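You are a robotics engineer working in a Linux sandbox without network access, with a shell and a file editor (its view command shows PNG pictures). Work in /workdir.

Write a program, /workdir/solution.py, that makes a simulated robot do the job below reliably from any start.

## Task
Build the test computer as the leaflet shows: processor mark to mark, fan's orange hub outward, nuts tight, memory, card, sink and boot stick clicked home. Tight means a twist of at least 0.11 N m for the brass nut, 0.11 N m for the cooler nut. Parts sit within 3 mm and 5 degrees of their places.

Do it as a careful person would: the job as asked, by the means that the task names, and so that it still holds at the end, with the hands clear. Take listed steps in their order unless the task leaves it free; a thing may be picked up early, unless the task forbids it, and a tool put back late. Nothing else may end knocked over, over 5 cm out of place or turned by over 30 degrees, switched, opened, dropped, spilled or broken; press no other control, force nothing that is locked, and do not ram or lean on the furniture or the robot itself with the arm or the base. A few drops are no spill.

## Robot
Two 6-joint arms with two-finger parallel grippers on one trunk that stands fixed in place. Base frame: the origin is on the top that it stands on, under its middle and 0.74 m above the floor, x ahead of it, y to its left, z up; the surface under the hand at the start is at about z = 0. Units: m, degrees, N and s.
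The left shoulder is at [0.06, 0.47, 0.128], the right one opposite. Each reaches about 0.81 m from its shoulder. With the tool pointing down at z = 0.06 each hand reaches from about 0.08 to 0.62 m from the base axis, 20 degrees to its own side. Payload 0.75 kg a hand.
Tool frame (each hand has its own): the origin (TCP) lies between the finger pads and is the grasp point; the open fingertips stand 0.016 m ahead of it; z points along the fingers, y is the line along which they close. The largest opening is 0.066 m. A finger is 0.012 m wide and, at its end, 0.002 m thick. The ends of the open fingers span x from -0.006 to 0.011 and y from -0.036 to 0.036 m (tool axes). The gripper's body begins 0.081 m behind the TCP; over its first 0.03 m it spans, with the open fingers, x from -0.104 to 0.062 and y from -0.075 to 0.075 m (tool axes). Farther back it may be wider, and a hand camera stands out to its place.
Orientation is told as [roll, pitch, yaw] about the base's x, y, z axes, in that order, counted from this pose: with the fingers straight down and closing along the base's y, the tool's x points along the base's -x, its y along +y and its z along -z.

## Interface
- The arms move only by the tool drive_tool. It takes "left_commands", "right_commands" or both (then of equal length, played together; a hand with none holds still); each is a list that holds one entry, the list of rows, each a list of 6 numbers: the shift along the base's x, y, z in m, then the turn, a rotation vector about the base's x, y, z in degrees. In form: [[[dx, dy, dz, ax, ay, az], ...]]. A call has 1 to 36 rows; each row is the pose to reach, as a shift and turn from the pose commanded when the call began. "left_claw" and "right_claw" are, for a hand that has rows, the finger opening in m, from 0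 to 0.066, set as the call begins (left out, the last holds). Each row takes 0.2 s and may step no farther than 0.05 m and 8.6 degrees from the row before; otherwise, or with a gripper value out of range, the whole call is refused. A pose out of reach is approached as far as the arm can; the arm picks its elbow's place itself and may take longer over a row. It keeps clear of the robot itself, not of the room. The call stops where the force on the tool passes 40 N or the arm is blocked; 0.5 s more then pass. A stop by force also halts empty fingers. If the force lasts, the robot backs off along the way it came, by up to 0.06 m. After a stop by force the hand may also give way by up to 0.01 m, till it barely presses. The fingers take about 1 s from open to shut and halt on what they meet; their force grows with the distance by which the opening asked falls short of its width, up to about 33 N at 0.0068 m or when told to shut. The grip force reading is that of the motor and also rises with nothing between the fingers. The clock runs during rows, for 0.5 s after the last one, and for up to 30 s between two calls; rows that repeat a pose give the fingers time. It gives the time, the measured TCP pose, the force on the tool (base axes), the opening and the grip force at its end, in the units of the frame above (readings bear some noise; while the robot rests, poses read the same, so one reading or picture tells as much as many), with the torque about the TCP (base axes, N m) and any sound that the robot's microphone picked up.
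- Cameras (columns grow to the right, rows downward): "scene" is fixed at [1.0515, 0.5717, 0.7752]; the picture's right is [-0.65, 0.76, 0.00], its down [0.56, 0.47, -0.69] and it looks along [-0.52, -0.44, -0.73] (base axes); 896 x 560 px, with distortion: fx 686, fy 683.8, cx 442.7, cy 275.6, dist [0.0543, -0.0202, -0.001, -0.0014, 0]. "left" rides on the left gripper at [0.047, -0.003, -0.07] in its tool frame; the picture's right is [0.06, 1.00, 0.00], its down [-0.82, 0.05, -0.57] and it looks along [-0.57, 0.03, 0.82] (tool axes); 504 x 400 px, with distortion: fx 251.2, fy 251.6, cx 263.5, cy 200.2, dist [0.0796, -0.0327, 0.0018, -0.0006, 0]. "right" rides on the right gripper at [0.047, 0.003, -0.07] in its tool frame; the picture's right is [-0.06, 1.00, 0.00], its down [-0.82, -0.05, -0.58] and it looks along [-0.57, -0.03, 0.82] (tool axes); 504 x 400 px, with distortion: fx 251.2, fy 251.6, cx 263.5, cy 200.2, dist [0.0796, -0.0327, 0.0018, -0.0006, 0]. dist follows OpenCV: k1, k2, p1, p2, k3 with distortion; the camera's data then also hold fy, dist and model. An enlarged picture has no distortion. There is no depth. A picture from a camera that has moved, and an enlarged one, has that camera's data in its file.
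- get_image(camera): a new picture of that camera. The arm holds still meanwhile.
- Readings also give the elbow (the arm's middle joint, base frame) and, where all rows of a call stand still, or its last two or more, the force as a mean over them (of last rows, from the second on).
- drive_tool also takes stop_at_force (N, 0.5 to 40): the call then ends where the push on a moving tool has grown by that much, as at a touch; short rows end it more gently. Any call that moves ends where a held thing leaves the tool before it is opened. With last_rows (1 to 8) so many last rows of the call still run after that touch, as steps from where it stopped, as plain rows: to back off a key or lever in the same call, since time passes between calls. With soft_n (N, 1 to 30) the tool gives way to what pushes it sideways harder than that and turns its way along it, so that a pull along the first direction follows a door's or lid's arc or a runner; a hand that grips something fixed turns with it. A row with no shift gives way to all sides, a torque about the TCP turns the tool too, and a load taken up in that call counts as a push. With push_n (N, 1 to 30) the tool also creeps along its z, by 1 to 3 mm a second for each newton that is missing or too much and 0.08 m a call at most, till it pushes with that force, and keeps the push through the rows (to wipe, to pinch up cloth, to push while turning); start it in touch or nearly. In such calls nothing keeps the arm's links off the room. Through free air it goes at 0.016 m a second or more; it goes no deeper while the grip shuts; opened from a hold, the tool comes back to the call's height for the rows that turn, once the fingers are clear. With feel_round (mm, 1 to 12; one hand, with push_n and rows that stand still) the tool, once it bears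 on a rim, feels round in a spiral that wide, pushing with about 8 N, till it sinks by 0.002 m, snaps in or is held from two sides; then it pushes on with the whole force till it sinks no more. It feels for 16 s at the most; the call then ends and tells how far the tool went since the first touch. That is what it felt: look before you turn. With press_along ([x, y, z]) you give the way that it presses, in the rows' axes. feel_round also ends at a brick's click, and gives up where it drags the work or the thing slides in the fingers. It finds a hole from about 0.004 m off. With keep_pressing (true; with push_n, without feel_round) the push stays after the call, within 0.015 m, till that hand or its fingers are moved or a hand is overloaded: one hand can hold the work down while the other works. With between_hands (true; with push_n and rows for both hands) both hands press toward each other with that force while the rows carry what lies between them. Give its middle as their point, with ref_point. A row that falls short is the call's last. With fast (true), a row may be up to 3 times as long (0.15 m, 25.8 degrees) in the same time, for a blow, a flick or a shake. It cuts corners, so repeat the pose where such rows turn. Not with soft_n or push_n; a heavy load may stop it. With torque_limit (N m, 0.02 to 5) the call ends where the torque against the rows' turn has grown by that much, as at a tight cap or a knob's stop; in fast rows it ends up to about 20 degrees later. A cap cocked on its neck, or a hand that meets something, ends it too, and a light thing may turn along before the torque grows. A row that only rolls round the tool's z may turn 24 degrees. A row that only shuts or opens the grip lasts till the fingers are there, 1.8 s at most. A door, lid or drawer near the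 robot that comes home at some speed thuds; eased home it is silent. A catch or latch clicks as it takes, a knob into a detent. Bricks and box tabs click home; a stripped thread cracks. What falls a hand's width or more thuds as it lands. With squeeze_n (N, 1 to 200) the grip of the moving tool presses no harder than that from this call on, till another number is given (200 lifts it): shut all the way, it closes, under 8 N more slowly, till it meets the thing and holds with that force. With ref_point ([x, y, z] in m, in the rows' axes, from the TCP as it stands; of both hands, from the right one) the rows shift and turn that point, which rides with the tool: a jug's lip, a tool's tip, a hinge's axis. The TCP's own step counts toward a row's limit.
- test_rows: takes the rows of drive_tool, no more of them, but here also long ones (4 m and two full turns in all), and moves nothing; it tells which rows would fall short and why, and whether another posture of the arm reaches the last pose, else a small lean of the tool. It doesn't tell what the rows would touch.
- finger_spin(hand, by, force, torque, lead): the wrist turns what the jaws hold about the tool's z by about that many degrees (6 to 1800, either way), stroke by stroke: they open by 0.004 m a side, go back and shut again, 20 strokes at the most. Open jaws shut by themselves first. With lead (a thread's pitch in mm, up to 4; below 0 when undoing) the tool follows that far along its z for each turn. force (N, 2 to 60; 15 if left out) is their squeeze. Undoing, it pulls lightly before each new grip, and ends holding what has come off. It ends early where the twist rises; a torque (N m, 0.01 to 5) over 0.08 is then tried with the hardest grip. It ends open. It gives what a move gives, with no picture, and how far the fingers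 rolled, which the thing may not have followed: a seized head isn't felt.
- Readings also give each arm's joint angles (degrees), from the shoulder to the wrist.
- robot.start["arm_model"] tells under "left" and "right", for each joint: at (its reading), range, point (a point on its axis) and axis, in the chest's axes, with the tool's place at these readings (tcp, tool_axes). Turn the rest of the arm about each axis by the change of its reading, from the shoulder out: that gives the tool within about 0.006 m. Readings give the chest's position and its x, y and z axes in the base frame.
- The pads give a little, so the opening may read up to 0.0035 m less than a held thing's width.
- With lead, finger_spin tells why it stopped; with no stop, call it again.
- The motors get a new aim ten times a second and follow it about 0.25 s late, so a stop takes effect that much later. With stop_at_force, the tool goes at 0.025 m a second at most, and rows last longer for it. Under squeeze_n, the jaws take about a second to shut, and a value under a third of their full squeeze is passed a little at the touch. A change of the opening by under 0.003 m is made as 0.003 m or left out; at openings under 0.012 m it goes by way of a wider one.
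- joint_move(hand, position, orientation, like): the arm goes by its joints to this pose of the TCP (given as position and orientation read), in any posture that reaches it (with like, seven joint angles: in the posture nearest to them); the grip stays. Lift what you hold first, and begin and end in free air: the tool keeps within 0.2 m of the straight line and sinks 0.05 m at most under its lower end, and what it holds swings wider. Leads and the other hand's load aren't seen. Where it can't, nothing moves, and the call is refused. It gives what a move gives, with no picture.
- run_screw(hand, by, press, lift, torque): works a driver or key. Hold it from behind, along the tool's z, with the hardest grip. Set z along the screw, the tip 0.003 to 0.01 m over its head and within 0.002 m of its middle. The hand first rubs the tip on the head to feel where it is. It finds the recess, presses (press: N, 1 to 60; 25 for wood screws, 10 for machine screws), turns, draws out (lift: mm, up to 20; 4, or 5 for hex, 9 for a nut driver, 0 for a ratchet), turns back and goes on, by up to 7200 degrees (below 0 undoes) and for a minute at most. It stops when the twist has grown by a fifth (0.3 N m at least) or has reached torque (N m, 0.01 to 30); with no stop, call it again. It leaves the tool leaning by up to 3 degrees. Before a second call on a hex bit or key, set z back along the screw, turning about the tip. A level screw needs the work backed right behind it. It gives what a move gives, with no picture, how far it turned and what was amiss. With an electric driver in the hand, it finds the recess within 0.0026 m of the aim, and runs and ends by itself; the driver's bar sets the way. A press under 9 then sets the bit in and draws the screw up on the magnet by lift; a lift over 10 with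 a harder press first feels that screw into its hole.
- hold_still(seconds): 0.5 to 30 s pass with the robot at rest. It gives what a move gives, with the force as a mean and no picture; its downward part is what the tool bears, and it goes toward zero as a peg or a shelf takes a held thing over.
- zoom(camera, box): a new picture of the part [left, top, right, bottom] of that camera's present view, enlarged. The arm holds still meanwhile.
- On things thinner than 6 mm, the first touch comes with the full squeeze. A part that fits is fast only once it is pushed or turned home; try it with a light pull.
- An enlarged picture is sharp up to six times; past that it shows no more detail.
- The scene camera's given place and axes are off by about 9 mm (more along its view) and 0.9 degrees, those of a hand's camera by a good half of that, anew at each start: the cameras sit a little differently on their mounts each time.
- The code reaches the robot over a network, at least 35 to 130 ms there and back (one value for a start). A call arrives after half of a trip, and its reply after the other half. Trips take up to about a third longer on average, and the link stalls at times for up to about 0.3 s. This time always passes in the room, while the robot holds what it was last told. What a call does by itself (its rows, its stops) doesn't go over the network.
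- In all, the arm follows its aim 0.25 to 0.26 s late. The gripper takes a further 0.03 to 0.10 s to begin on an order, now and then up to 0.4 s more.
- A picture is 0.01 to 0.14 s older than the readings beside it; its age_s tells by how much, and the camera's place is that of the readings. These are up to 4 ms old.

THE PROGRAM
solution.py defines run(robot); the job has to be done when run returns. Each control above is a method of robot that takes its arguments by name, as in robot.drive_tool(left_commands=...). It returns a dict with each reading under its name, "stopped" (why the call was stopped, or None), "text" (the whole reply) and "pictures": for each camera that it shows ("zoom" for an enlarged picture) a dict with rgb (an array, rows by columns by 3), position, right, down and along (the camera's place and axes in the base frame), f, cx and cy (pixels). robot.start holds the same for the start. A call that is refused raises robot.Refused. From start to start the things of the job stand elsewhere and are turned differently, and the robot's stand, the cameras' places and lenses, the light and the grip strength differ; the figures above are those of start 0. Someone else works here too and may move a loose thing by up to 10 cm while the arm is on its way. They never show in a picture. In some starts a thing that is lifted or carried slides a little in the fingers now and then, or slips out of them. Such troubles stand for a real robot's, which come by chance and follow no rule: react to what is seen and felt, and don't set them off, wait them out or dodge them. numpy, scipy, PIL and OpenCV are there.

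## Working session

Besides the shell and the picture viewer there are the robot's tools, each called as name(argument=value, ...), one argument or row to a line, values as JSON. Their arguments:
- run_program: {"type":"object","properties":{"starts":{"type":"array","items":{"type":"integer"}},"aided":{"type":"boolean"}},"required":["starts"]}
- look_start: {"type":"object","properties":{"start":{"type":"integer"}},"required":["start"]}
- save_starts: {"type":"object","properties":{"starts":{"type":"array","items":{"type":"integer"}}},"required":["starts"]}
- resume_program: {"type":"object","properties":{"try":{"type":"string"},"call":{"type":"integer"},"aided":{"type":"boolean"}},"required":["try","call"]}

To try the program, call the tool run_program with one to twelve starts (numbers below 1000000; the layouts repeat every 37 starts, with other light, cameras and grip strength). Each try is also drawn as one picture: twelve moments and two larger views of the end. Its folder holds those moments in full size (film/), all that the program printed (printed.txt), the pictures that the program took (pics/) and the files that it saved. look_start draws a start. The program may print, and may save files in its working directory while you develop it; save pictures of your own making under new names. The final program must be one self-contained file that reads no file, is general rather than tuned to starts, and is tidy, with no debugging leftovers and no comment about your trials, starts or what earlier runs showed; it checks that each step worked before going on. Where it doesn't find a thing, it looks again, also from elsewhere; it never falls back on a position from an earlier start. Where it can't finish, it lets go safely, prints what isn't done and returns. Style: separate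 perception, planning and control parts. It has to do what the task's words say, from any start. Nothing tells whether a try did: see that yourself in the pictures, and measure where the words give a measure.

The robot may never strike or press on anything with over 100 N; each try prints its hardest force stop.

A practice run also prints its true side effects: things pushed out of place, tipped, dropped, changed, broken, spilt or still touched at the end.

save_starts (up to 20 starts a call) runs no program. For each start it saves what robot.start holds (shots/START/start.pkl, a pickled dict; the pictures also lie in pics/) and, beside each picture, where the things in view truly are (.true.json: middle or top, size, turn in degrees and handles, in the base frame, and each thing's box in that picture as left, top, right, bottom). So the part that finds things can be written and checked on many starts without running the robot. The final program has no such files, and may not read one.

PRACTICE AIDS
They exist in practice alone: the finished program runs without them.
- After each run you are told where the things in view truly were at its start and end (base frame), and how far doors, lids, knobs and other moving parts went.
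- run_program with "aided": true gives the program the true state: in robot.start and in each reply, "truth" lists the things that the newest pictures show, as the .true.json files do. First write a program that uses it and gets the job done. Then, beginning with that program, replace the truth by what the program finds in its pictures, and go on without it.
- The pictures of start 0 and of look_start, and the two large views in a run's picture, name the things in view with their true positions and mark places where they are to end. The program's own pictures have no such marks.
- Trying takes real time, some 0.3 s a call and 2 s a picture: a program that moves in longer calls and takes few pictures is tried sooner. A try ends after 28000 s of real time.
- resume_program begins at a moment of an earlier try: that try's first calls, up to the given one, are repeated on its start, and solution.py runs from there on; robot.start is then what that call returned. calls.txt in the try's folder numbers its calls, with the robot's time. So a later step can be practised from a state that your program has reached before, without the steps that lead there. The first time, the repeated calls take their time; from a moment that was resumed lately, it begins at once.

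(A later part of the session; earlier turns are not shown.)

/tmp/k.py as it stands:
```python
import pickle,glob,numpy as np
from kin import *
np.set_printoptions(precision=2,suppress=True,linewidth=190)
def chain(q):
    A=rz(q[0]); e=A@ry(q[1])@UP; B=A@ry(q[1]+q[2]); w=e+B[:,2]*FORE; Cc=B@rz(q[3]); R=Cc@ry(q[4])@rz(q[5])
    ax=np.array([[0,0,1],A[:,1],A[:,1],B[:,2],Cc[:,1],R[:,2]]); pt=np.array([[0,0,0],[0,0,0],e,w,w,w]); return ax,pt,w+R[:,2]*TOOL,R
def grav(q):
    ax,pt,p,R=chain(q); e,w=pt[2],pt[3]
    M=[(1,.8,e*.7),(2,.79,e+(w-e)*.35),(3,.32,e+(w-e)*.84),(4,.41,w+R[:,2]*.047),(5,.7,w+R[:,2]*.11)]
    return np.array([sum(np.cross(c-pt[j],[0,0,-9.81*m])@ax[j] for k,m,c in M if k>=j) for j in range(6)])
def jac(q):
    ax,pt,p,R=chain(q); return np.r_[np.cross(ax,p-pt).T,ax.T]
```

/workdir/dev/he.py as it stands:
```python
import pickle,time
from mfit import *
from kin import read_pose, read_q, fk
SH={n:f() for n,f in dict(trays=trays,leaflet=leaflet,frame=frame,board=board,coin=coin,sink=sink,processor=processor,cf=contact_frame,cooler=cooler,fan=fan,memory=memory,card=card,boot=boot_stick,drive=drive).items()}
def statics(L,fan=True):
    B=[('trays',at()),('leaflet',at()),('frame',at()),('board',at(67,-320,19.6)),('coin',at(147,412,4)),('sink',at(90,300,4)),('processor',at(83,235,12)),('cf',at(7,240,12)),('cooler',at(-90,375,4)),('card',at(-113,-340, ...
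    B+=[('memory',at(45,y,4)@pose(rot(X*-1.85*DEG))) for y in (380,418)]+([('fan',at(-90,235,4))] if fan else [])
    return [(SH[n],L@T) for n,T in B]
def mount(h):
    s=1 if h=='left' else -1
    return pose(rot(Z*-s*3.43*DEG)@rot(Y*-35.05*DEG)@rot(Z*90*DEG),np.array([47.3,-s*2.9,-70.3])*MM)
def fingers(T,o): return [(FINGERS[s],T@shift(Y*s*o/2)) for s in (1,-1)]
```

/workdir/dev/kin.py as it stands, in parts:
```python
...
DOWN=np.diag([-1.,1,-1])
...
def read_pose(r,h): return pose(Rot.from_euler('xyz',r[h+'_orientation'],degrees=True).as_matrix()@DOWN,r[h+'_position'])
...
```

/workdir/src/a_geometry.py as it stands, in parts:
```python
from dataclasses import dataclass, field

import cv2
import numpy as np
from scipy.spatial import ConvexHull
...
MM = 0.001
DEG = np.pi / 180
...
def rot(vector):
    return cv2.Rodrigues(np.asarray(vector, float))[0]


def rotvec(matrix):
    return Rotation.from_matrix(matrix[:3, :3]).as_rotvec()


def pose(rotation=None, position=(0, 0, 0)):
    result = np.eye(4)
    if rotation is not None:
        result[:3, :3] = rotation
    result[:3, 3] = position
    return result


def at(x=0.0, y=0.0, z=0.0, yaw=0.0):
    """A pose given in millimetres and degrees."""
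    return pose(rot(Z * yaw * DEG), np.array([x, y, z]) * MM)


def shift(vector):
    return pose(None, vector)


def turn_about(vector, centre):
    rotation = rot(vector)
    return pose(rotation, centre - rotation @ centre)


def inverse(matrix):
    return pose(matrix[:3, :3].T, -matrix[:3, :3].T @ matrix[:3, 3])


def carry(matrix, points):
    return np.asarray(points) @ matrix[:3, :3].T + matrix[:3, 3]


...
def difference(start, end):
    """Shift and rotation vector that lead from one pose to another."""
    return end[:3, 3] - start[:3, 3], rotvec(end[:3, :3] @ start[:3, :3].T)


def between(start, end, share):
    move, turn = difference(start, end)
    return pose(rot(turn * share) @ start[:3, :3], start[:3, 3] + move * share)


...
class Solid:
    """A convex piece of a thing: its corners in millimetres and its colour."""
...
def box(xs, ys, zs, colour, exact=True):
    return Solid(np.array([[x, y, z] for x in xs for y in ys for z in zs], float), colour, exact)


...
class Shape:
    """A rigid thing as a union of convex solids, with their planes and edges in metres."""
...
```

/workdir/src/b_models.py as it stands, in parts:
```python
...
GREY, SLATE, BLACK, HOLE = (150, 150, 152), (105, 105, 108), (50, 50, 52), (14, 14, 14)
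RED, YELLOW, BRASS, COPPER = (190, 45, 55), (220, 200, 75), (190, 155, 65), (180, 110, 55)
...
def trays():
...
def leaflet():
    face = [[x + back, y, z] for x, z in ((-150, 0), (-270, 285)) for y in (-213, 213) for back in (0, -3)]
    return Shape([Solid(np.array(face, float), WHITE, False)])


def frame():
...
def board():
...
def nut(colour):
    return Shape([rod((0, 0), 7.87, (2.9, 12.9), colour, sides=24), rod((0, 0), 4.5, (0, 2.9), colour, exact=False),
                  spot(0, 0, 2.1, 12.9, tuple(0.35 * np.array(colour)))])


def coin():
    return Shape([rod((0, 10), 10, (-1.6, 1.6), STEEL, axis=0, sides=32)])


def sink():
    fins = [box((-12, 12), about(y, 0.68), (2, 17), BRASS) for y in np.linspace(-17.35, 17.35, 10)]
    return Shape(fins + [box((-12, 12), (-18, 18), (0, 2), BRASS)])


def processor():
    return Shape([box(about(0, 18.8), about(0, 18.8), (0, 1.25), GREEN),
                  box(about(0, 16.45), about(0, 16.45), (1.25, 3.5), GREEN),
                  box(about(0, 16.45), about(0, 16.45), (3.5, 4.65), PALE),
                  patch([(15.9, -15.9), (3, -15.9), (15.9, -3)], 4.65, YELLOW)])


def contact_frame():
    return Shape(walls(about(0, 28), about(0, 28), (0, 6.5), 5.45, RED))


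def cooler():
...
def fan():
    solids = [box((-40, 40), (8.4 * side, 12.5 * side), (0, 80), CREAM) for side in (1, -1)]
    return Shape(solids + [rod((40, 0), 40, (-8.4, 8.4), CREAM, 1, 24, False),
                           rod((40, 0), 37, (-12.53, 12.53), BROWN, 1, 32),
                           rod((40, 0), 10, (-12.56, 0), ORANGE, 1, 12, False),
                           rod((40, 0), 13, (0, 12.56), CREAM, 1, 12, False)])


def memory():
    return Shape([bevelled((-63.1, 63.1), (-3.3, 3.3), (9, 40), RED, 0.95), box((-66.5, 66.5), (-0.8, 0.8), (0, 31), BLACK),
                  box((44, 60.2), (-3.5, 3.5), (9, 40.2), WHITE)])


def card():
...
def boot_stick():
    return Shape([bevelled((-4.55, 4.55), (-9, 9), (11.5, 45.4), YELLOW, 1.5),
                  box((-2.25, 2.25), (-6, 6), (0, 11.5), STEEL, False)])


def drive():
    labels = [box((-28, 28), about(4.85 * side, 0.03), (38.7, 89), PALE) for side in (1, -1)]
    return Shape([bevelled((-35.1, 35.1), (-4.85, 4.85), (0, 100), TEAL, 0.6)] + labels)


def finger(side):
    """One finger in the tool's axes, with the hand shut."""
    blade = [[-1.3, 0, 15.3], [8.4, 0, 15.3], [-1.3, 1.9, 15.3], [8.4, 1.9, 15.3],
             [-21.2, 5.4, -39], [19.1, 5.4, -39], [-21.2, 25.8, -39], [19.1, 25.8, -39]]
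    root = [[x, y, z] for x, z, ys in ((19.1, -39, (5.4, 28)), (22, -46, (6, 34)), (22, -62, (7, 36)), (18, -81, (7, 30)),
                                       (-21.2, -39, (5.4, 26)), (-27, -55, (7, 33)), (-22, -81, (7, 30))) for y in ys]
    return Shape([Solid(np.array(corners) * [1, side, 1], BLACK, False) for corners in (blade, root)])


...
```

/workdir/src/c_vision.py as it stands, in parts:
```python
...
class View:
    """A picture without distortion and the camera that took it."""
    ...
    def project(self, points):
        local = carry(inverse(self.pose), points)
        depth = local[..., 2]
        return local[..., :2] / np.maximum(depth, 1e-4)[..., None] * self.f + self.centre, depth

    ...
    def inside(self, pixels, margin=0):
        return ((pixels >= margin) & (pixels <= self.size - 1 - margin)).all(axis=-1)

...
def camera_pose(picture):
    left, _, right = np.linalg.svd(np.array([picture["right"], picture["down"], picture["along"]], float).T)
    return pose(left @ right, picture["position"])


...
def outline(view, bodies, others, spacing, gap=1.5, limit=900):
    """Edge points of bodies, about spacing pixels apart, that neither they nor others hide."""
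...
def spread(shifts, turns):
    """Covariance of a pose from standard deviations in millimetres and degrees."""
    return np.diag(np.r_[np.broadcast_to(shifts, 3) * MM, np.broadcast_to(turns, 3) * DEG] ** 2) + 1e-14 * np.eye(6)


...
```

```bash
cd /workdir
cat > src/d_kinematics.py <<'E'
# ======================================================================================
# The arms: waist, shoulder, elbow, forearm roll, wrist pitch and wrist roll, seen from the shoulder
# ======================================================================================

SIDES = {"left": 1, "right": -1}
SHOULDER = np.array([0.06, 0.47, 0.128])
UPPER_ARM, FOREARM, WRIST = np.array([0.05955, 0, 0.3]), 0.3, 0.1997
FULL_STRETCH = 0.601
JOINT_LOW, JOINT_HIGH = np.radians([[-170, -98, 10, -170, 14, -170], [170, 66, 170, 170, 122, 170]])
LINK_WEIGHTS = 9.81 * np.array([0.8, 0.79, 0.32, 0.41, 0.7])


@dataclass
class Posture:
    """The joints' axes and a point on each, and the poses of upper arm, forearm and tool."""
    axes: np.ndarray
    points: np.ndarray
    links: tuple

    @property
    def tool(self):
        return self.links[-1]

    def jacobian(self, centre):
        return np.c_[np.cross(self.axes, centre - self.points), self.axes].T

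    def gravity(self):
        """The torque of the links' weight about each joint."""
        elbow, wrist, along = self.points[2], self.points[3], self.axes[5]
        centres = np.array([0.7 * elbow, 0.65 * elbow + 0.35 * wrist, 0.16 * elbow + 0.84 * wrist,
                            wrist + 0.047 * along, wrist + 0.11 * along])
        levers = np.cross(centres[None] - self.points[:, None], -Z)
        return (np.einsum("ijk,ik->ij", levers, self.axes) * LINK_WEIGHTS * np.triu(np.ones((6, 5)), -1)).sum(axis=1)


def posture(joints):
    upper = rot(Z * joints[0]) @ rot(Y * joints[1])
    fore = upper @ rot(Y * joints[2])
    rolled = fore @ rot(Z * joints[3])
    hand = rolled @ rot(Y * joints[4]) @ rot(Z * joints[5])
    elbow = upper @ UPPER_ARM
    wrist = elbow + FOREARM * fore[:, 2]
    return Posture(np.array([Z, upper[:, 1], upper[:, 1], fore[:, 2], rolled[:, 1], hand[:, 2]]),
                   np.array([np.zeros(3), np.zeros(3), elbow, wrist, wrist, wrist]),
                   (pose(upper), pose(fore, elbow), pose(hand, wrist + WRIST * hand[:, 2])))


def solve(tools):
    """Joint angles for one or many tool poses, as near as the arm gets, and the wrist's distance from the shoulder."""
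    wrist = tools[..., :3, 3] - WRIST * tools[..., :3, 2]
    stretch = np.linalg.norm(wrist, axis=-1)
    upper, offset = np.linalg.norm(UPPER_ARM), np.arctan2(UPPER_ARM[0], UPPER_ARM[2])
    bend = np.arccos((np.clip(stretch, 0.05, FULL_STRETCH) ** 2 - upper ** 2 - FOREARM ** 2) / (2 * upper * FOREARM))
    waist = np.arctan2(wrist[..., 1], wrist[..., 0])
    lean = np.arccos(wrist[..., 2] / stretch) - np.arctan2(FOREARM * np.sin(bend), upper + FOREARM * np.cos(bend))
    fore = Rotation.from_euler("ZY", np.stack([waist, lean + bend], axis=-1)).as_matrix()
    hand = np.swapaxes(fore, -1, -2) @ tools[..., :3, :3]
    return np.stack([waist, lean - offset, bend + offset, np.arctan2(hand[..., 1, 2], hand[..., 0, 2]),
                     np.arccos(np.clip(hand[..., 2, 2], -1, 1)),
                     np.arctan2(hand[..., 2, 1], -hand[..., 2, 0])], axis=-1), stretch


def read_tool(reply, name):
    """The tool's pose in the base frame as the robot reads it."""
    turn = Rotation.from_euler("xyz", reply[name + "_orientation"], degrees=True).as_matrix()
    return pose(turn @ DOWN, reply[name + "_position"])


def read_joints(reply, name):
    """The joint angles that agree best with the rounded readings of the joints and of the tool."""
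    side = SIDES[name]
    joints = np.radians(np.delete(reply[name + "_joint angles"], 2)) * [-side, 1, 1, -side, 1, -side]
    now = posture(joints)
    move, turn = difference(now.tool, shift(-SHOULDER * [1, side, 1]) @ read_tool(reply, name))
    weights = np.r_[np.full(3, 0.07 * DEG / (0.04 * MM)), np.full(3, 2.0)]
    rows = np.r_[now.jacobian(now.tool[:3, 3]) * weights[:, None], np.eye(6)]
    return joints + np.linalg.lstsq(rows, np.r_[np.r_[move, turn] * weights, np.zeros(6)], rcond=None)[0]
E
cat > /tmp/a.py <<'E'
import pickle
from mfit import *
exec(open('/workdir/src/d_kinematics.py').read())
L=pickle.load(open('/workdir/runs/007_start4/log.pkl','rb'))
E=[]
for n,k,r in L:
    if 'left_position' in r:
        last=r
        for h in SIDES:
            q=read_joints(r,h); T=shift(SHOULDER*[1,SIDES[h],1])@posture(q).tool; m,t=difference(T,read_tool(r,h))
            q0=np.radians(np.delete(r[h+"_joint angles"],2))*[-SIDES[h],1,1,-SIDES[h],1,-SIDES[h]]
            E.append(np.r_[m/MM,t/DEG,(q-q0)/DEG]); assert np.abs(solve(posture(q).tool)[0]-q).max()<1e-6 or solve(posture(q).tool)[1]>.6,(q,solve(posture(q).tool))
    for c,p in (r.get('pictures') or {}).items():
        h=k.get('camera',c)
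        if h in SIDES and len(E)%20<3: M=inverse(read_tool(last,h))@camera_pose(p); print(n,k,M[:3,3]/MM,rotvec(M)/DEG,p['f'],p['cx'],p['cy'])
E=np.array(E); print(E.mean(0),E.std(0)); print(posture(q).gravity())
exec(open('/tmp/k.py').read()); print(grav(q))
E
./py /tmp/a.py
```

```text
start {} [ 47.87   3.22 -70.51] [-26.89 -28.53  90.34] 251.2 263.5 200.2
start {} [ 47.29  -2.29 -70.2 ] [-28.05 -26.46  83.69] 251.2 263.5 200.2
get_image {'camera': 'right'} [ 47.4    3.05 -70.56] [-26.95 -28.53  90.35] 251.2 263.5 200.2
get_image {'camera': 'right'} [ 47.73   3.   -70.4 ] [-27.01 -28.58  90.26] 251.2 263.5 200.2
get_image {'camera': 'right'} [ 47.82   3.22 -70.38] [-26.84 -28.58  90.25] 251.2 263.5 200.2
get_image {'camera': 'right'} [ 46.78   3.17 -70.59] [-26.79 -28.69  90.19] 251.2 263.5 200.2
get_image {'camera': 'left'} [ 47.75  -2.8  -70.41] [-27.96 -26.57  83.71] 251.2 263.5 200.2
get_image {'camera': 'left'} [ 48.15  -2.48 -70.49] [-28.12 -26.22  83.73] 251.2 263.5 200.2
get_image {'camera': 'left'} [ 48.01  -2.15 -70.42] [-28.04 -26.34  83.67] 251.2 263.5 200.2
get_image {'camera': 'left'} [ 47.89  -2.95 -70.27] [-28.04 -26.52  84.  ] 251.2 263.5 200.2
[-0.    0.   -0.   -0.   -0.01  0.    0.01  0.    0.01 -0.   -0.04 -0.  ] [0.   0.   0.   0.02 0.02 0.01 0.03 0.04 0.04 0.04 0.03 0.04]
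[ 0.    5.54  4.62  0.   -0.02 -0.  ]
[ 0.    5.54  4.62  0.   -0.02 -0.  ]
```

```bash
cd /workdir; cat > /tmp/a.py <<'E'
from he import *
exec(open('/workdir/src/d_kinematics.py').read())
for run,fy in (('009_start0',.04),('009_start7',-.01)):
    L=pickle.load(open(f'/workdir/runs/{run}/log.pkl','rb'))
    B=statics(pose(None,[.5,fy,0])); B=[B[0],B[3]]
    rows=[]; corr=np.eye(4); first=True
    for n,k,r in L:
        if n!='zoom': last=r; continue
        v=View(r['pictures']['zoom']); T=read_pose(last,'right'); v.pose=v.told@corr; v.others=fingers(v.pose@inverse(mount('right')),.066)
        c=carry(v.pose@inverse(mount('right')),[0,0,0.02])
        F=fit([v],B,c,spread(7,3) if first else spread(2,.5)); v.pose=inverse(F.change)@v.pose
        F=fit([v],B,c,spread(1,.3)); v.pose=inverse(F.change)@v.pose
        corr=inverse(v.told)@v.pose; first=False
        true=v.pose@inverse(mount('right')); told=v.told@inverse(mount('right'))
        qj=np.radians(np.delete(last["right_joint angles"],2)); Tj=shift(SHOULDER*[1,-1,1])@posture(qj).tool
        d=lambda A,B:np.r_[difference(A,B)[0]/MM,difference(A,B)[1]/DEG]
        rows.append([d(true,told),d(true,T),d(true,Tj),d(told,T),d(told,Tj),d(T,Tj)])
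    R=np.array(rows); R-=R.mean(0); 
    print(run); print(np.diff(R,axis=0).std(0)/2**.5); print(R[9:13,3])
    print(r['pictures']['zoom']['position'],r['pictures']['zoom']['right'])
E
./py /tmp/a.py
```

```text
009_start0
[[0.11 0.21 0.18 0.2  0.06 0.02]
 [0.14 0.19 0.16 0.21 0.07 0.04]
 [0.26 0.31 0.35 0.21 0.08 0.06]
 [0.15 0.2  0.16 0.03 0.06 0.03]
 [0.29 0.31 0.37 0.05 0.07 0.05]
 [0.28 0.31 0.31 0.04 0.05 0.05]]
[[-0.13  0.15  0.24  0.02 -0.02  0.03]
 [-0.15 -0.19 -0.17  0.01  0.01  0.05]
 [-0.1  -0.14 -0.12 -0.02 -0.04  0.04]
 [ 0.15  0.08  0.02 -0.01  0.02  0.04]]
[ 0.51 -0.29  0.12] [0.06 1.   0.01]
009_start7
[[0.08 0.11 0.1  0.02 0.05 0.02]
 [0.09 0.12 0.13 0.03 0.05 0.04]
 [0.18 0.26 0.25 0.04 0.06 0.05]
 [0.1  0.14 0.17 0.03 0.03 0.04]
 [0.17 0.25 0.26 0.03 0.04 0.04]
 [0.19 0.23 0.27 0.04 0.04 0.04]]
[[ 0.22 -0.25  0.16 -0.   -0.02 -0.  ]
 [-0.09 -0.27  0.16  0.03 -0.02 -0.05]
 [-0.24 -0.11  0.11  0.02  0.03  0.03]
 [-0.05 -0.13 -0.21  0.    0.05  0.02]]
[ 0.51 -0.34  0.12] [0.06 1.   0.  ]
```

```bash
cd /workdir; python - <<'E'
import re
p='src/a_geometry.py'; s=open(p).read()
s=s.replace("from dataclasses import dataclass, field\n","from dataclasses import dataclass, field\nfrom functools import cached_property\nfrom itertools import product\n")
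s+='''
    @cached_property
    def skin(self):
        """Points all over the surface, closer together on small solids."""
        points = []
        for solid in self.solids:
            spacing = np.clip(np.ptp(solid.corners, axis=0).max() / 14, 3, 12)
            found = []
            for triangle in solid.corners[ConvexHull(solid.corners).simplices]:
                count = int(np.ptp(triangle, axis=0).max() / spacing * 1.5) + 1
                shares = np.array([(a, b, count - a - b) for a in range(count + 1) for b in range(count + 1 - a)])
                found.append(shares / count @ triangle)
            found = np.concatenate(found)
            points += [solid.corners, found[np.unique(np.round(found / spacing), axis=0, return_index=True)[1]]]
        return np.concatenate(points) * MM


def gap(points, bodies, reach):
    """About the least distance from points to bodies, a list of (shape, pose): at most reach, negative inside."""
    low, high = points.min(axis=0), points.max(axis=0)
    for shape, place in bodies:
        corners = carry(place, shape.corners)
        if (corners.min(axis=0) > high + reach).any() or (corners.max(axis=0) < low - reach).any():
            continue
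        margin = max(reach, 0)
        local = (points - place[:3, 3]) @ place[:3, :3]
        local = local[((local > shape.low - margin) & (local < shape.high + margin)).all(axis=1)]
        if not len(local):
            continue
        close = (shape.bounds[:, 0] < local.max(axis=0) + margin) & (shape.bounds[:, -1] > local.min(axis=0) - margin)
        close = close.all(axis=1)
        if close.any():
            planes, counts = shape.planes[np.repeat(close, shape.plane_count)], shape.plane_count[close]
            outside = planes[:, :3] @ local.T + planes[:, 3:]
            reach = min(reach, np.maximum.reduceat(outside, np.cumsum(counts) - counts).min())
    return reach
'''
open(p,'w').write(s)
p='src/b_models.py'; s=open(p).read()
s=s[:s.index('def finger(side):')]
s+='''def blade(side):
    """The slim end of a finger in the tool's axes, with the hand shut."""
    corners = [[-1.3, 0, 15.3], [8.4, 0, 15.3], [-1.3, 1.9, 15.3], [8.4, 1.9, 15.3],
               [-14.3, 3.5, -20], [15.4, 3.5, -20], [-14.3, 17.4, -20], [15.4, 17.4, -20]]
    return Shape([Solid(np.array(corners) * [1, side, 1], BLACK, False)])


def knuckle(side):
    sections = ((15.4, -20, (3.5, 17.4)), (19.1, -39, (5.4, 28)), (22, -46, (6, 34)), (22, -62, (7, 36)), (18, -81, (7, 30)),
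                (-14.3, -20, (3.5, 17.4)), (-21.2, -39, (5.4, 26)), (-27, -55, (7, 33)), (-22, -81, (7, 30)))
    corners = np.array([[x, side * y, z] for x, z, ys in sections for y in ys])
    return Shape([Solid(corners[part], BLACK, False) for part in (corners[:, 2] > -40, corners[:, 2] < -38)])


FINGER_EDGES = np.array([[[8.44, 1.83, 15.2], [18.35, 24.06, -35]], [[-27.06, 7.03, -55], [-1.32, -0.11, 15.2]],
                         [[-1.32, -0.11, 15.2], [8.44, -0.11, 15.2]]]) * MM
BLADES = {side: blade(side) for side in (1, -1)}
KNUCKLES = {side: knuckle(side) for side in (1, -1)}
PALM = Shape([box((-25, 25), (-75, 75), (-112, -81), BLACK, False), box((-25, 25), (-24, 24), (-205, -112), BLACK, False),
              box((-106, -58), (-22, 22), (-130, -88), BLACK, False), box((-60, -25), (-12, 12), (-135, -95), BLACK, False)])
LENS = Shape([box((36, 63), (-14, 14), (-96, -68), BLACK, False)])
LINKS = (Shape([box((-25, 25), (-45, 45), (-30, 310), BLACK, False), box((-25, 85), (-45, 45), (270, 325), BLACK, False)]),
         Shape([box((-22, 22), (-32, 32), (-25, 320), BLACK, False)]))
PAD = np.array([3.3, 0, 11.3]) * MM
WIDEST = 0.066
'''
open(p,'w').write(s)
E
cat > src/b_parts.py <<'E'
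# ======================================================================================
# The kinds of part: how each may be gripped, how it may lie, and what it takes to seat it
# ======================================================================================


@dataclass
class Pinch:
    """Two opposite faces: their normal, distance, and the spots between them for the pads, best first (mm)."""
    axis: np.ndarray
    width: float
    spots: list
    sweep: float = 180


@dataclass
class Grasps:
    """Tool poses in a part's frame, with the width gripped and a cost for each."""
    tools: np.ndarray
    widths: np.ndarray
    costs: np.ndarray


@dataclass(eq=False)
class Kind:
    shape: Shape
    pinches: list
    depth: float = 0.0
    alike: list = field(default_factory=lambda: [at()])
    rests: list = field(default_factory=lambda: [at()])
    push: float = 0.0
    let_go: float = 0.0

    @cached_property
    def middle(self):
        return (self.shape.low + self.shape.high) / 2

    @cached_property
    def size(self):
        return np.linalg.norm(self.shape.high - self.shape.low) / 2

    @cached_property
    def grasps(self):
        found = {}
        for pinch in self.pinches:
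            inward = -Z if abs(pinch.axis[2]) < 0.5 else X
            angles = [angle for angle in np.arange(-180, 180, 7.5) if abs(angle) <= pinch.sweep]
            for (*spot, cost), angle, side in product(pinch.spots, angles, (1, -1)):
                along, across = rot(pinch.axis * angle * DEG) @ inward, side * pinch.axis
                axes = np.c_[np.cross(across, along), across, along]
                tool = pose(axes, np.array(spot) * MM - axes @ PAD)
                for turn in self.alike:
                    found.setdefault(fingerprint(turn @ tool), (turn @ tool, pinch.width * MM, cost))
        return Grasps(*map(np.array, zip(*found.values())))


def fingerprint(matrix):
    return np.round(matrix[:3] * [99.7, 99.7, 99.7, 1997]).astype(int).tobytes()


def turns(count, axis=Z, centre=(0, 0, 0)):
    return [turn_about(axis * 2 * np.pi * index / count, np.array(centre) * MM) for index in range(count)]


def heights(x, y, levels, cost=0.0):
    """Spots above one another, each a little worse than the one before."""
    return [(x, y, level, cost + 0.4 * rank) for rank, level in enumerate(levels)]


def nut_kind(colour):
    return Kind(nut(colour), [Pinch(Y, 15.7, heights(0, 0, (8, 9.5)), 60)], alike=turns(24))


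BOARD = Kind(board(), [Pinch(Y, 44.5, heights(3.4, 0, (4.8, 5.6, 6.4)), 45),
                       Pinch(X, 44.5, heights(20, 16.6, (4.8, 5.6, 6.4), 1), 45)], depth=9)
BRASS_NUT, COOLER_NUT = nut_kind(BRASS), nut_kind(BLACK)
COIN = Kind(coin(), [Pinch(X, 3.2, heights(0, 0, (15, 17, 19)), 0), Pinch(Y, 20, [(0, 0, 10, 2)])], depth=8,
            alike=turns(24, X, (0, 0, 10)))
SINK = Kind(sink(), [Pinch(X, 24, heights(0, 0, (9, 12)), 60), Pinch(Y, 36, heights(0, 0, (9, 12)), 60)], depth=4,
            alike=turns(2), push=25)
PROCESSOR = Kind(processor(), [Pinch(axis, 37.6, heights(0, 0, (2.6, 3.4, 4.2)), 45) for axis in (X, Y)], depth=2)
CONTACT_FRAME = Kind(contact_frame(), [Pinch(X, 56, heights(0, 0, (5, 5.8, 6.6)), 45)], depth=4.7, alike=turns(4))
COOLER = Kind(cooler(), [Pinch(Y, 40, heights(0, 0, (92, 99)) + [(x, 0, 92, 3) for x in (-22, 22)], 100)], depth=10)
FAN = Kind(fan(), [Pinch(Y, 25, [(0, 0, 77, 0)] + [(x, 0, 74, 2) for x in (-30, 30)], 100)], depth=45, let_go=10)
MEMORY = Kind(memory(), [Pinch(Y, 6.6, [(x, 0, z, abs(x) / 15 + (z - 29) / 8)
                                        for x in (0, -15, 15, -30, 30, -50) for z in (29, 34)], 100)], depth=6, push=25)
CARD = Kind(card(), [Pinch(X, 30.8, [(14.6, y, 92, abs(y) / 15) for y in (0, -20, 20, -45, 45)], 100)], depth=8, push=25)
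BOOT_STICK = Kind(boot_stick(), [Pinch(axis, width, heights(0, 0, (36, 41)) + [(0, 0, 22, 1)], 120)
                                 for axis, width in ((X, 9.1), (Y, 18))], depth=9, push=20)
DRIVE = Kind(drive(), [Pinch(Y, 9.7, [(x, 0, 88, abs(x) / 15) for x in (0, -20, 20)], 100)], depth=33)
E
cat > src/e_estimate.py <<'E'
# ======================================================================================
# Perception: one joint estimate of where the arms, the cameras and the things truly are
# ======================================================================================


class Node:
    """A pose relative to a parent. Its error is a shift and a turn in its own axes."""

    def __init__(self, parent, local):
        self.parent, self.local, self.errors = parent, local, None

    @property
    def pose(self):
        return self.local if self.parent is None else self.parent.pose @ self.local

    def lineage(self):
        return [self] + (self.parent.lineage() if self.parent else [])

    def effect(self, centre):
        """The shift at centre and the turn that each of its six errors causes."""
        place = self.pose
        axes = place[:3, :3]
        return np.block([[axes, np.cross(axes.T, centre - place[:3, 3]).T], [np.zeros((3, 3)), axes]])

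    def correct(self, step):
        self.local = self.local @ pose(rot(step[3:]), step[:3])


class Linkage(Node):
    """An arm from the shoulder to the tool. Its errors are the offsets of the joints' readings."""

    def __init__(self, parent):
        super().__init__(parent, at())
        self.joints, self.offsets = np.zeros(6), np.zeros(6)

    def effect(self, centre):
        base = self.parent.pose
        return np.kron(np.eye(2), base[:3, :3]) @ self.posture.jacobian(carry(inverse(base), centre))

    def correct(self, step):
        self.offsets = self.offsets + step
        self.place(self.joints)

    def place(self, joints):
        self.joints, self.posture = joints, posture(joints + self.offsets)
        self.local = self.posture.tool


class Thing(Node):
    def __init__(self, name, shape, parent, local, kind=None):
        super().__init__(parent, local)
        self.name, self.shape, self.kind = name, shape, kind
        self.known = True

    @property
    def body(self):
        return self.shape, self.pose

    @property
    def middle(self):
        return carry(self.pose, (self.shape.low + self.shape.high) / 2)


class Estimate:
    """A Kalman filter over the errors of a tree of nodes."""

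    def __init__(self):
        self.nodes, self.covariance = [], np.zeros((0, 0))

    def add(self, node, doubt):
        node.errors = slice(len(self.covariance), len(self.covariance) + 6)
        self.nodes.append(node)
        self.covariance = np.pad(self.covariance, (0, 6))
        self.loosen(node, doubt)
        return node

    def loosen(self, node, doubt):
        self.covariance[node.errors, node.errors] += doubt

    def fade(self, node, share):
        self.covariance[node.errors] *= share
        self.covariance[:, node.errors] *= share

    def attach(self, node, parent, local, doubt):
        node.parent, node.local = parent, local
        self.fade(node, 0)
        self.loosen(node, doubt)

    def rows(self, node, reference, centre):
        rows = np.zeros((6, len(self.covariance)))
        for sign, end in ((1, node), (-1, reference)):
            for link in end.lineage():
                rows[:, link.errors] += sign * link.effect(centre)
        return rows

    def doubt(self, node, reference, centre):
        """The covariance of one node's pose as seen from another."""
        rows = self.rows(node, reference, centre)
        return rows @ self.covariance @ rows.T + spread(0.02, 0.01)

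    def update(self, node, reference, found):
        """Take in a fit of node that was made, under the present doubt, in pictures from reference."""
        rows = self.rows(node, reference, found.centre)
        cross = self.covariance @ rows.T
        prior = rows @ cross + spread(0.02, 0.01)
        information = np.linalg.solve(np.eye(6) + found.information @ spread(0.1, 0.06), found.information)
        errors = cross @ np.linalg.solve(prior, found.step)
        self.covariance -= cross @ np.linalg.solve(np.eye(6) + information @ prior, information) @ cross.T
        self.covariance = (self.covariance + self.covariance.T) / 2
        for each in self.nodes:
            each.correct(errors[each.errors])


def restated(doubt, axes, centre=np.zeros(3)):
    """A covariance about centre and along axes, both given in a node's frame, as one of the node's errors."""
    change = np.block([[axes, np.cross(axes.T, -centre).T], [np.zeros((3, 3)), axes]])
    return change @ doubt @ change.T


class Arm:
    """What is believed about one arm, its hand and its camera."""
    WOBBLE = spread(0.7, 0.15)

    def __init__(self, name, estimate, stand, start):
        self.name, self.estimate, self.side = name, estimate, SIDES[name]
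        self.nominal = shift(SHOULDER * [1, self.side, 1])
        self.shoulder = estimate.add(Node(stand, self.nominal), spread((3, 3, 1.5), (0.2, 0.2, 0.1)))
        self.linkage = estimate.add(Linkage(self.shoulder), np.diag(np.radians([1.2, 0.5, 0.6, 3, 1.3, 2.7]) ** 2))
        self.tool = estimate.add(Node(self.linkage, at()), self.WOBBLE)
        mount = inverse(read_tool(start, name)) @ camera_pose(start["pictures"][name])
        self.camera = estimate.add(Node(self.tool, mount), spread((4, 4, 6.5), 0.4))
        self.opening = WIDEST
        self.read(start)

    @property
    def joints(self):
        return self.linkage.joints

    def read(self, reply):
        """Take in new readings. What the joint offsets don't explain changes as the arm moves."""
        joints = read_joints(reply, self.name)
        travel = np.linalg.norm(joints - self.joints)
        if travel > 0.01 * DEG:
            share = np.exp(-travel / (40 * DEG))
            self.estimate.fade(self.tool, share)
            self.estimate.loosen(self.tool, (1 - share ** 2) * self.WOBBLE + spread(0.1, 0.03))
            self.tool.local = between(at(), self.tool.local, share)
        self.linkage.place(joints)
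        self.opening = reply[self.name + "_opening"]

    def joints_for(self, tools):
        """The joint readings at which the tool truly has these poses, and the arm's stretch there."""
        joints, stretch = solve(inverse(self.shoulder.pose) @ tools @ inverse(self.tool.local))
        return joints - self.linkage.offsets, stretch

    def links_at(self, joints):
        base = self.shoulder.pose
        upper, fore, tool = posture(joints + self.linkage.offsets).links
        return base @ upper, base @ fore, base @ tool @ self.tool.local

    def bodies(self, lens=True):
        *links, tool = self.links_at(self.joints)
        return hand_bodies(tool, self.opening, lens) + list(zip(LINKS, links))


def finger_bodies(shapes, tool, opening):
    return [(shape, tool @ shift(Y * side * opening / 2)) for side, shape in shapes.items()]


def hand_bodies(tool, opening, lens=True):
    """The two blades first, then the bulkier pieces of a hand."""
    fingers = finger_bodies(BLADES, tool, opening) + finger_bodies(KNUCKLES, tool, opening)
    return fingers + [(PALM, tool)] + [(LENS, tool)] * lens


class World:
    """The arms, the scene camera and the kit. The trays' place on the table is the frame of reference."""
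    RESTING = spread((0.5, 0.5, 0.15), (0.4, 0.4, 0.7))

    def __init__(self, start):
        self.estimate = estimate = Estimate()
        self.table = estimate.add(Thing("trays", trays(), None, at()), spread(0, 0))
        self.stand = estimate.add(Node(self.table, at(-470)), spread((70, 70, 3), (0.2, 0.2, 2)))
        self.scene = estimate.add(Node(self.stand, camera_pose(start["pictures"]["scene"])), spread(9, 0.7))
        self.arms = {name: Arm(name, estimate, self.stand, start) for name in SIDES}
        self.things = [self.table]
        self.leaflet = self._add("leaflet", leaflet(), at())
        self.frame = self._add("frame", frame(), at(), doubt=spread((1, 1, 0.1), (0.05, 0.05, 0.4)))
        self.board = self._part("main board", BOARD, at(67, -320, 19.6))
        self.brass_nuts = [self._part("brass nut", BRASS_NUT, at(x, y, 4)) for x, y in ((145, 222), (145, 259), (-72, 279))]
        self.cooler_nuts = [self._part("cooler nut", COOLER_NUT, at(145, y, 4)) for y in (333, 370)]
        self.coin = self._part("coin cell", COIN, at(147, 412, 4))
        self.sink = self._part("chipset sink", SINK, at(90, 300, 4))
        self.processor = self._part("processor", PROCESSOR, at(83, 235, 12))
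        self.contact_frame = self._part("contact frame", CONTACT_FRAME, at(7, 240, 12))
        self.cooler = self._part("tower cooler", COOLER, at(-90, 375, 4))
        self.fan = self._part("fan", FAN, at(-90, 235, 4))
        self.memory = [self._part("memory stick", MEMORY, at(45, y, 4) @ pose(rot(X * -1.85 * DEG))) for y in (380, 418)]
        self.card = self._part("video card", CARD, at(-113, -340, 4))
        self.boot_stick = self._part("boot stick", BOOT_STICK, at(90, 348, 4))
        self.drives = [self._part("slim drive", DRIVE, at(10, y, 4)) for y in (300, 340)]

    def _add(self, name, shape, place, kind=None, doubt=RESTING):
        self.things.append(self.estimate.add(Thing(name, shape, self.table, place, kind), doubt))
        return self.things[-1]

    def _part(self, name, kind, place):
        return self._add(name, kind.shape, place, kind)

    def other(self, arm):
        return next(each for each in self.arms.values() if each is not arm)

    def family(self, root):
        """A node's things: itself and all that rides on it."""
        return [thing for thing in self.things if thing.known and root in thing.lineage()]

    def bodies(self, without=()):
        return [thing.body for thing in self.things if thing.known and thing not in without]


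@dataclass(eq=False)
class Seat:
    """Where a part is to end, relative to the thing that takes it."""
    base: Thing
    local: np.ndarray

    @property
    def pose(self):
        return self.base.pose @ self.local
E
cat > src/g_planning.py <<'E'
# ======================================================================================
# Planning: which hand takes a part how, and by which way the arm goes
# ======================================================================================

COMFORTABLE_STRETCH, USABLE_STRETCH = 0.55, 0.597


def skin(bodies, step=1):
    return np.concatenate([carry(place, shape.skin[::step]) for shape, place in bodies])


def posture_cost(arm, tools):
    """How awkward tool poses are for an arm; infinite where it can't take them."""
    joints, stretch = arm.joints_for(tools)
    cost = (np.maximum(stretch - COMFORTABLE_STRETCH, 0) / 0.035) ** 2 + 0.5 * (joints[..., 3] / (90 * DEG)) ** 2
    cost += (np.maximum(38 * DEG - joints[..., 4], 0) / (12 * DEG)) ** 2 + 0.3 * (joints[..., 5] / (150 * DEG)) ** 4
    return np.where((stretch < USABLE_STRETCH) & ((joints > JOINT_LOW) & (joints < JOINT_HIGH)).all(axis=-1), cost, np.inf)


def lean_cost(tools):
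    """Hands and cameras that look straight down work best."""
    sight = 0.82 * tools[..., 2, 2] - 0.57 * tools[..., 2, 0]
    lean, slant = (np.arccos(np.clip(-cosine, -1, 1)) for cosine in (tools[..., 2, 2], sight))
    return (lean / (30 * DEG)) ** 2 + 0.5 * (slant / (60 * DEG)) ** 2


def closeness_cost(bodies, obstacles, least, ample):
    free = gap(skin(bodies), obstacles, ample)
    return np.inf if free < least else 2 * ((ample - free) / (ample - least)) ** 2


def hand_cost(tool, opening, obstacles):
    """How cramped a hand is among obstacles; infinite where it touches one."""
    bodies = hand_bodies(tool, opening)
    cost = closeness_cost(bodies[2:], obstacles, 2 * MM, 12 * MM)
    return cost if cost == np.inf else cost + 0.5 * closeness_cost(bodies[:2], obstacles, 0.3 * MM, 2.5 * MM)


def opened(width, margin):
    return min(width + 2 * margin, WIDEST)


@dataclass
class Stance:
    """An arm with a grasp on a part that stands at a place."""
    arm: Arm
    grasp: np.ndarray
    width: float
    place: np.ndarray
    cost: float

    @property
    def tool(self):
        return self.place @ self.grasp


class Access:
    """What each grasp of a part costs one arm, at the best of some places and through some moves from there."""

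    def __init__(self, arm, kind, places, moves, obstacles, margin):
        self.arm, self.kind, self.grasps, self.places = arm, kind, kind.grasps, places
        self.obstacles, self.margin, self.known = obstacles, margin, {}
        self.tools = np.array([[move(place) @ self.grasps.tools for move in moves] for place in places])
        self.rough = posture_cost(arm, self.tools).max(axis=1) + lean_cost(self.tools[:, 0])
        self.least = self.rough.min(axis=0)

    def _crowding(self, place, index):
        tools = self.tools[place, :, index]
        key = fingerprint(tools[0])
        if key not in self.known:
            opening = opened(self.grasps.widths[index], self.margin)
            part = [(self.kind.shape, self.places[place])]
            cost = np.inf if gap(skin(hand_bodies(tools[0], opening)), part, MM) < MM else 0.0
            for tool in tools:
                cost = cost if cost == np.inf else max(cost, hand_cost(tool, opening, self.obstacles))
            if cost < np.inf:
                links = self.arm.links_at(self.arm.joints_for(tools[0])[0])
                cost += closeness_cost(list(zip(LINKS, links)), self.obstacles[1:], 10 * MM, 30 * MM)
            self.known[key] = cost
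        return self.known[key]

    def stance(self, index):
        best, cost = 0, np.inf
        for place in np.argsort(self.rough[:, index]):
            if self.rough[place, index] >= cost:
                break
            total = self.rough[place, index] + self._crowding(place, index)
            if total < cost:
                best, cost = place, total
        return Stance(self.arm, self.grasps.tools[index], self.grasps.widths[index], self.places[best], cost)

    def ranked(self, count, patience=250):
        """The cheapest stances, each with its grasp's own cost added."""
        found = []
        for index in np.argsort(self.least + self.grasps.costs)[:patience]:
            bound = self.least[index] + self.grasps.costs[index]
            if bound == np.inf or (len(found) >= count and bound >= found[count - 1].cost):
                break
            stance = self.stance(index)
            stance.cost += self.grasps.costs[index]
            if stance.cost < np.inf:
                found = sorted(found + [stance], key=lambda each: each.cost)
        return found[:count]


@dataclass
class Leg:
    """One hand takes a part and brings it somewhere."""
    take: Stance
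    leave: Stance

    @property
    def cost(self):
        return self.take.cost + self.leave.cost


def cheapest_leg(take, leave, limit=np.inf, patience=250):
    """The best grasp that serves at both ends, or None."""
    bounds = take.least + leave.least + take.grasps.costs
    best = None
    for index in np.argsort(bounds)[:patience]:
        if bounds[index] >= limit:
            break
        end = leave.stance(index)
        end.cost += take.grasps.costs[index]
        if end.cost + take.least[index] < limit:
            leg = Leg(take.stance(index), end)
            if leg.cost < limit:
                best, limit = leg, leg.cost
    return best


def raised(height):
    return lambda place: shift(Z * height) @ place


def twisted(angle):
    return lambda place: turn_about(Z * angle, place[:3, 3]) @ place
E
cat > dev/src.py <<'E'
import glob,os,sys,time,pickle,json
for f in sorted(glob.glob('/workdir/src/*.py')): exec(compile(open(f).read(),f,'exec'))
from lib import load_pic, save
np.set_printoptions(precision=2,suppress=True,linewidth=190)
def start(n): return pickle.load(open(f'/workdir/shots/{n}/start.pkl','rb'))
def tile(ims,cols):
    h=max(i.shape[0] for i in ims); w=max(i.shape[1] for i in ims); rows=-(-len(ims)//cols)
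    out=np.zeros((h*rows,w*cols,3),np.uint8)
    for k,i in enumerate(ims): out[k//cols*h:k//cols*h+i.shape[0],k%cols*w:k%cols*w+i.shape[1]]=i
    return out
def draw(v,bodies,others=[],col=(255,0,255),im=None,spacing=5):
    im=v.rgb.copy() if im is None else im
    o=outline(v,bodies,others,spacing,limit=20000)
    for p in v.project(o.points)[0]: cv2.circle(im,(int(round(p[0]*16)),int(round(p[1]*16))),8,col,-1,cv2.LINE_AA,4)
    return im
def wire(v,bodies,col=(0,255,0),im=None):
    im=v.rgb.copy() if im is None else im
    for sh,T in bodies:
        for s in sh.solids:
            p,d=v.project(carry(T,s.corners*MM))
            if d.min()>.01: cv2.polylines(im,[cv2.convexHull((p*16).astype(np.int32))],True,col,1,cv2.LINE_AA,4)
    return im
E
cat > /tmp/feas.py <<'E'
from src import *
def steps(w):
    F,B=w.frame,w.board
    return [('board',w.board,Seat(F,at(0,-42,25.6))),('nutA',w.brass_nuts[0],Seat(B,at(-80,-100,0))),('nutB',w.brass_nuts[1],Seat(B,at(82,100,0))),
     ('coin',w.coin,Seat(B,at(83,-5,2))),('sink',w.sink,Seat(B,at(79,45,1.15))),('cpu',w.processor,Seat(B,at(20,0,2.8))),('cf',w.contact_frame,Seat(B,at(20,0,0))),
     ('cooler',w.cooler,Seat(B,at(20,0,7.4))),('cn+',w.cooler_nuts[0],Seat(w.cooler,at(0,52,11))),('cn-',w.cooler_nuts[1],Seat(w.cooler,at(0,-52,11))),
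     ('fan',w.fan,Seat(w.cooler,at(0,-33,27))),('mem2',w.memory[0],Seat(B,at(21,-86.2,1.5))),('mem0',w.memory[1],Seat(B,at(21,-104.2,1.5))),('card',w.card,Seat(B,at(-80,20,2))),
     ('nutP',w.brass_nuts[2],Seat(F,at(-66,89,140))),('boot',w.boot_stick,Seat(B,at(83,-45.5,2))),('dr1',w.drives[0],Seat(F,at(55,115,14))),('dr2',w.drives[1],Seat(F,at(55,145,14)))]
def lean(s): return np.degrees(np.arccos(-s.tool[2,2]))
if __name__=='__main__':
  sx,sy=map(float,sys.argv[1:3])
  print(' '*12,' '.join(f'{n:>9}' for n,_,_ in steps(World(start(0)))))
  for fx,fy in ((500,40),(500,-20),(450,40),(450,-60),(400,40),(400,-60)):
    w=World(start(0)); w.stand.local=at(-fx,-fy); w.frame.local=at(sx,sy); out={'left':[],'right':[]}; t=time.time()
    for name,th,seat in steps(w):
        k=th.kind; obs=w.bodies([th]); isnut='n' in name[:2] and name!='fan'
        moves=[raised(k.let_go*MM),raised((k.depth+8)*MM)]+([twisted(-20*DEG),twisted(-45*DEG)] if isnut else [])
        for h,arm in w.arms.items():
            leave=Access(arm,k,[seat.pose@s for s in k.alike],moves,obs,2*MM); take=Access(arm,k,[th.pose],[raised(0),raised(.02)],obs,4*MM)
            leg=cheapest_leg(take,leave); r=leave.ranked(1)
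            out[h].append(f'{"D%4.1f"%leg.cost if leg else "h%4.1f"%r[0].cost if r else "    -"}/{lean(leg.leave) if leg else lean(r[0]) if r else 0:2.0f} ')
        th.parent,th.local=seat.base,seat.local
    for h in out: print(f'{fx} {fy:3} {h[0]}   ',' '.join(out[h]))
  print(time.time()-t)
E
(./py /tmp/feas.py 0 0 > /tmp/f1.txt 2>&1 &  ./py /tmp/feas.py -36 0 > /tmp/f2.txt 2>&1; wait); cat /tmp/f1.txt /tmp/f2.txt
```

```text
                 board      nutA      nutB      coin      sink       cpu        cf    cooler       cn+       cn-       fan      mem2      mem0      card      nutP      boot       dr1       dr2
Traceback (most recent call last):
  File "/tmp/feas.py", line 19, in <module>
    leave=Access(arm,k,[seat.pose@s for s in k.alike],moves,obs,2*MM); take=Access(arm,k,[th.pose],[raised(0),raised(.02)],obs,4*MM)
  File "/workdir/src/g_planning.py", line 64, in __init__
    self.rough = posture_cost(arm, self.tools).max(axis=1) + lean_cost(self.tools[:, 0])
                 ~~~~~~~~~~~~^^^^^^^^^^^^^^^^^
  File "/workdir/src/g_planning.py", line 14, in posture_cost
    joints, stretch = arm.joints_for(tools)
                      ~~~~~~~~~~~~~~^^^^^^^
  File "/workdir/src/e_estimate.py", line 153, in joints_for
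    joints, stretch = solve(inverse(self.shoulder.pose) @ tools @ inverse(self.tool.local))
                      ~~~~~^^^^^^^^^^^^^^^^^^^^^^^^^^^^^^^^^^^^^^^^^^^^^^^^^^^^^^^^^^^^^^^^
  File "/workdir/src/d_kinematics.py", line 56, in solve
    fore = Rotation.from_euler("ZY", np.stack([waist, lean + bend], axis=-1)).as_matrix()
           ~~~~~~~~~~~~~~~~~~~^^^^^^^^^^^^^^^^^^^^^^^^^^^^^^^^^^^^^^^^^^^^^^^
  File "scipy/spatial/transform/_rotation.pyx", line 1428, in scipy.spatial.transform._rotation.Rotation.from_euler
  File "scipy/spatial/transform/_rotation.pyx", line 541, in scipy.spatial.transform._rotation._format_angles
ValueError: Expected `angles` to be at most 2-dimensional with width equal to number of axes specified, got (1, 2, 156, 2) for shape
                 board      nutA      nutB      coin      sink       cpu        cf    cooler       cn+       cn-       fan      mem2      mem0      card      nutP      boot       dr1       dr2
Traceback (most recent call last):
  File "/tmp/feas.py", line 19, in <module>
    leave=Access(arm,k,[seat.pose@s for s in k.alike],moves,obs,2*MM); take=Access(arm,k,[th.pose],[raised(0),raised(.02)],obs,4*MM)
  File "/workdir/src/g_planning.py", line 64, in __init__
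    self.rough = posture_cost(arm, self.tools).max(axis=1) + lean_cost(self.tools[:, 0])
                 ~~~~~~~~~~~~^^^^^^^^^^^^^^^^^
  File "/workdir/src/g_planning.py", line 14, in posture_cost
    joints, stretch = arm.joints_for(tools)
                      ~~~~~~~~~~~~~~^^^^^^^
  File "/workdir/src/e_estimate.py", line 153, in joints_for
    joints, stretch = solve(inverse(self.shoulder.pose) @ tools @ inverse(self.tool.local))
                      ~~~~~^^^^^^^^^^^^^^^^^^^^^^^^^^^^^^^^^^^^^^^^^^^^^^^^^^^^^^^^^^^^^^^^
  File "/workdir/src/d_kinematics.py", line 56, in solve
    fore = Rotation.from_euler("ZY", np.stack([waist, lean + bend], axis=-1)).as_matrix()
           ~~~~~~~~~~~~~~~~~~~^^^^^^^^^^^^^^^^^^^^^^^^^^^^^^^^^^^^^^^^^^^^^^^
  File "scipy/spatial/transform/_rotation.pyx", line 1428, in scipy.spatial.transform._rotation.Rotation.from_euler
  File "scipy/spatial/transform/_rotation.pyx", line 541, in scipy.spatial.transform._rotation._format_angles
ValueError: Expected `angles` to be at most 2-dimensional with width equal to number of axes specified, got (1, 2, 156, 2) for shape
```

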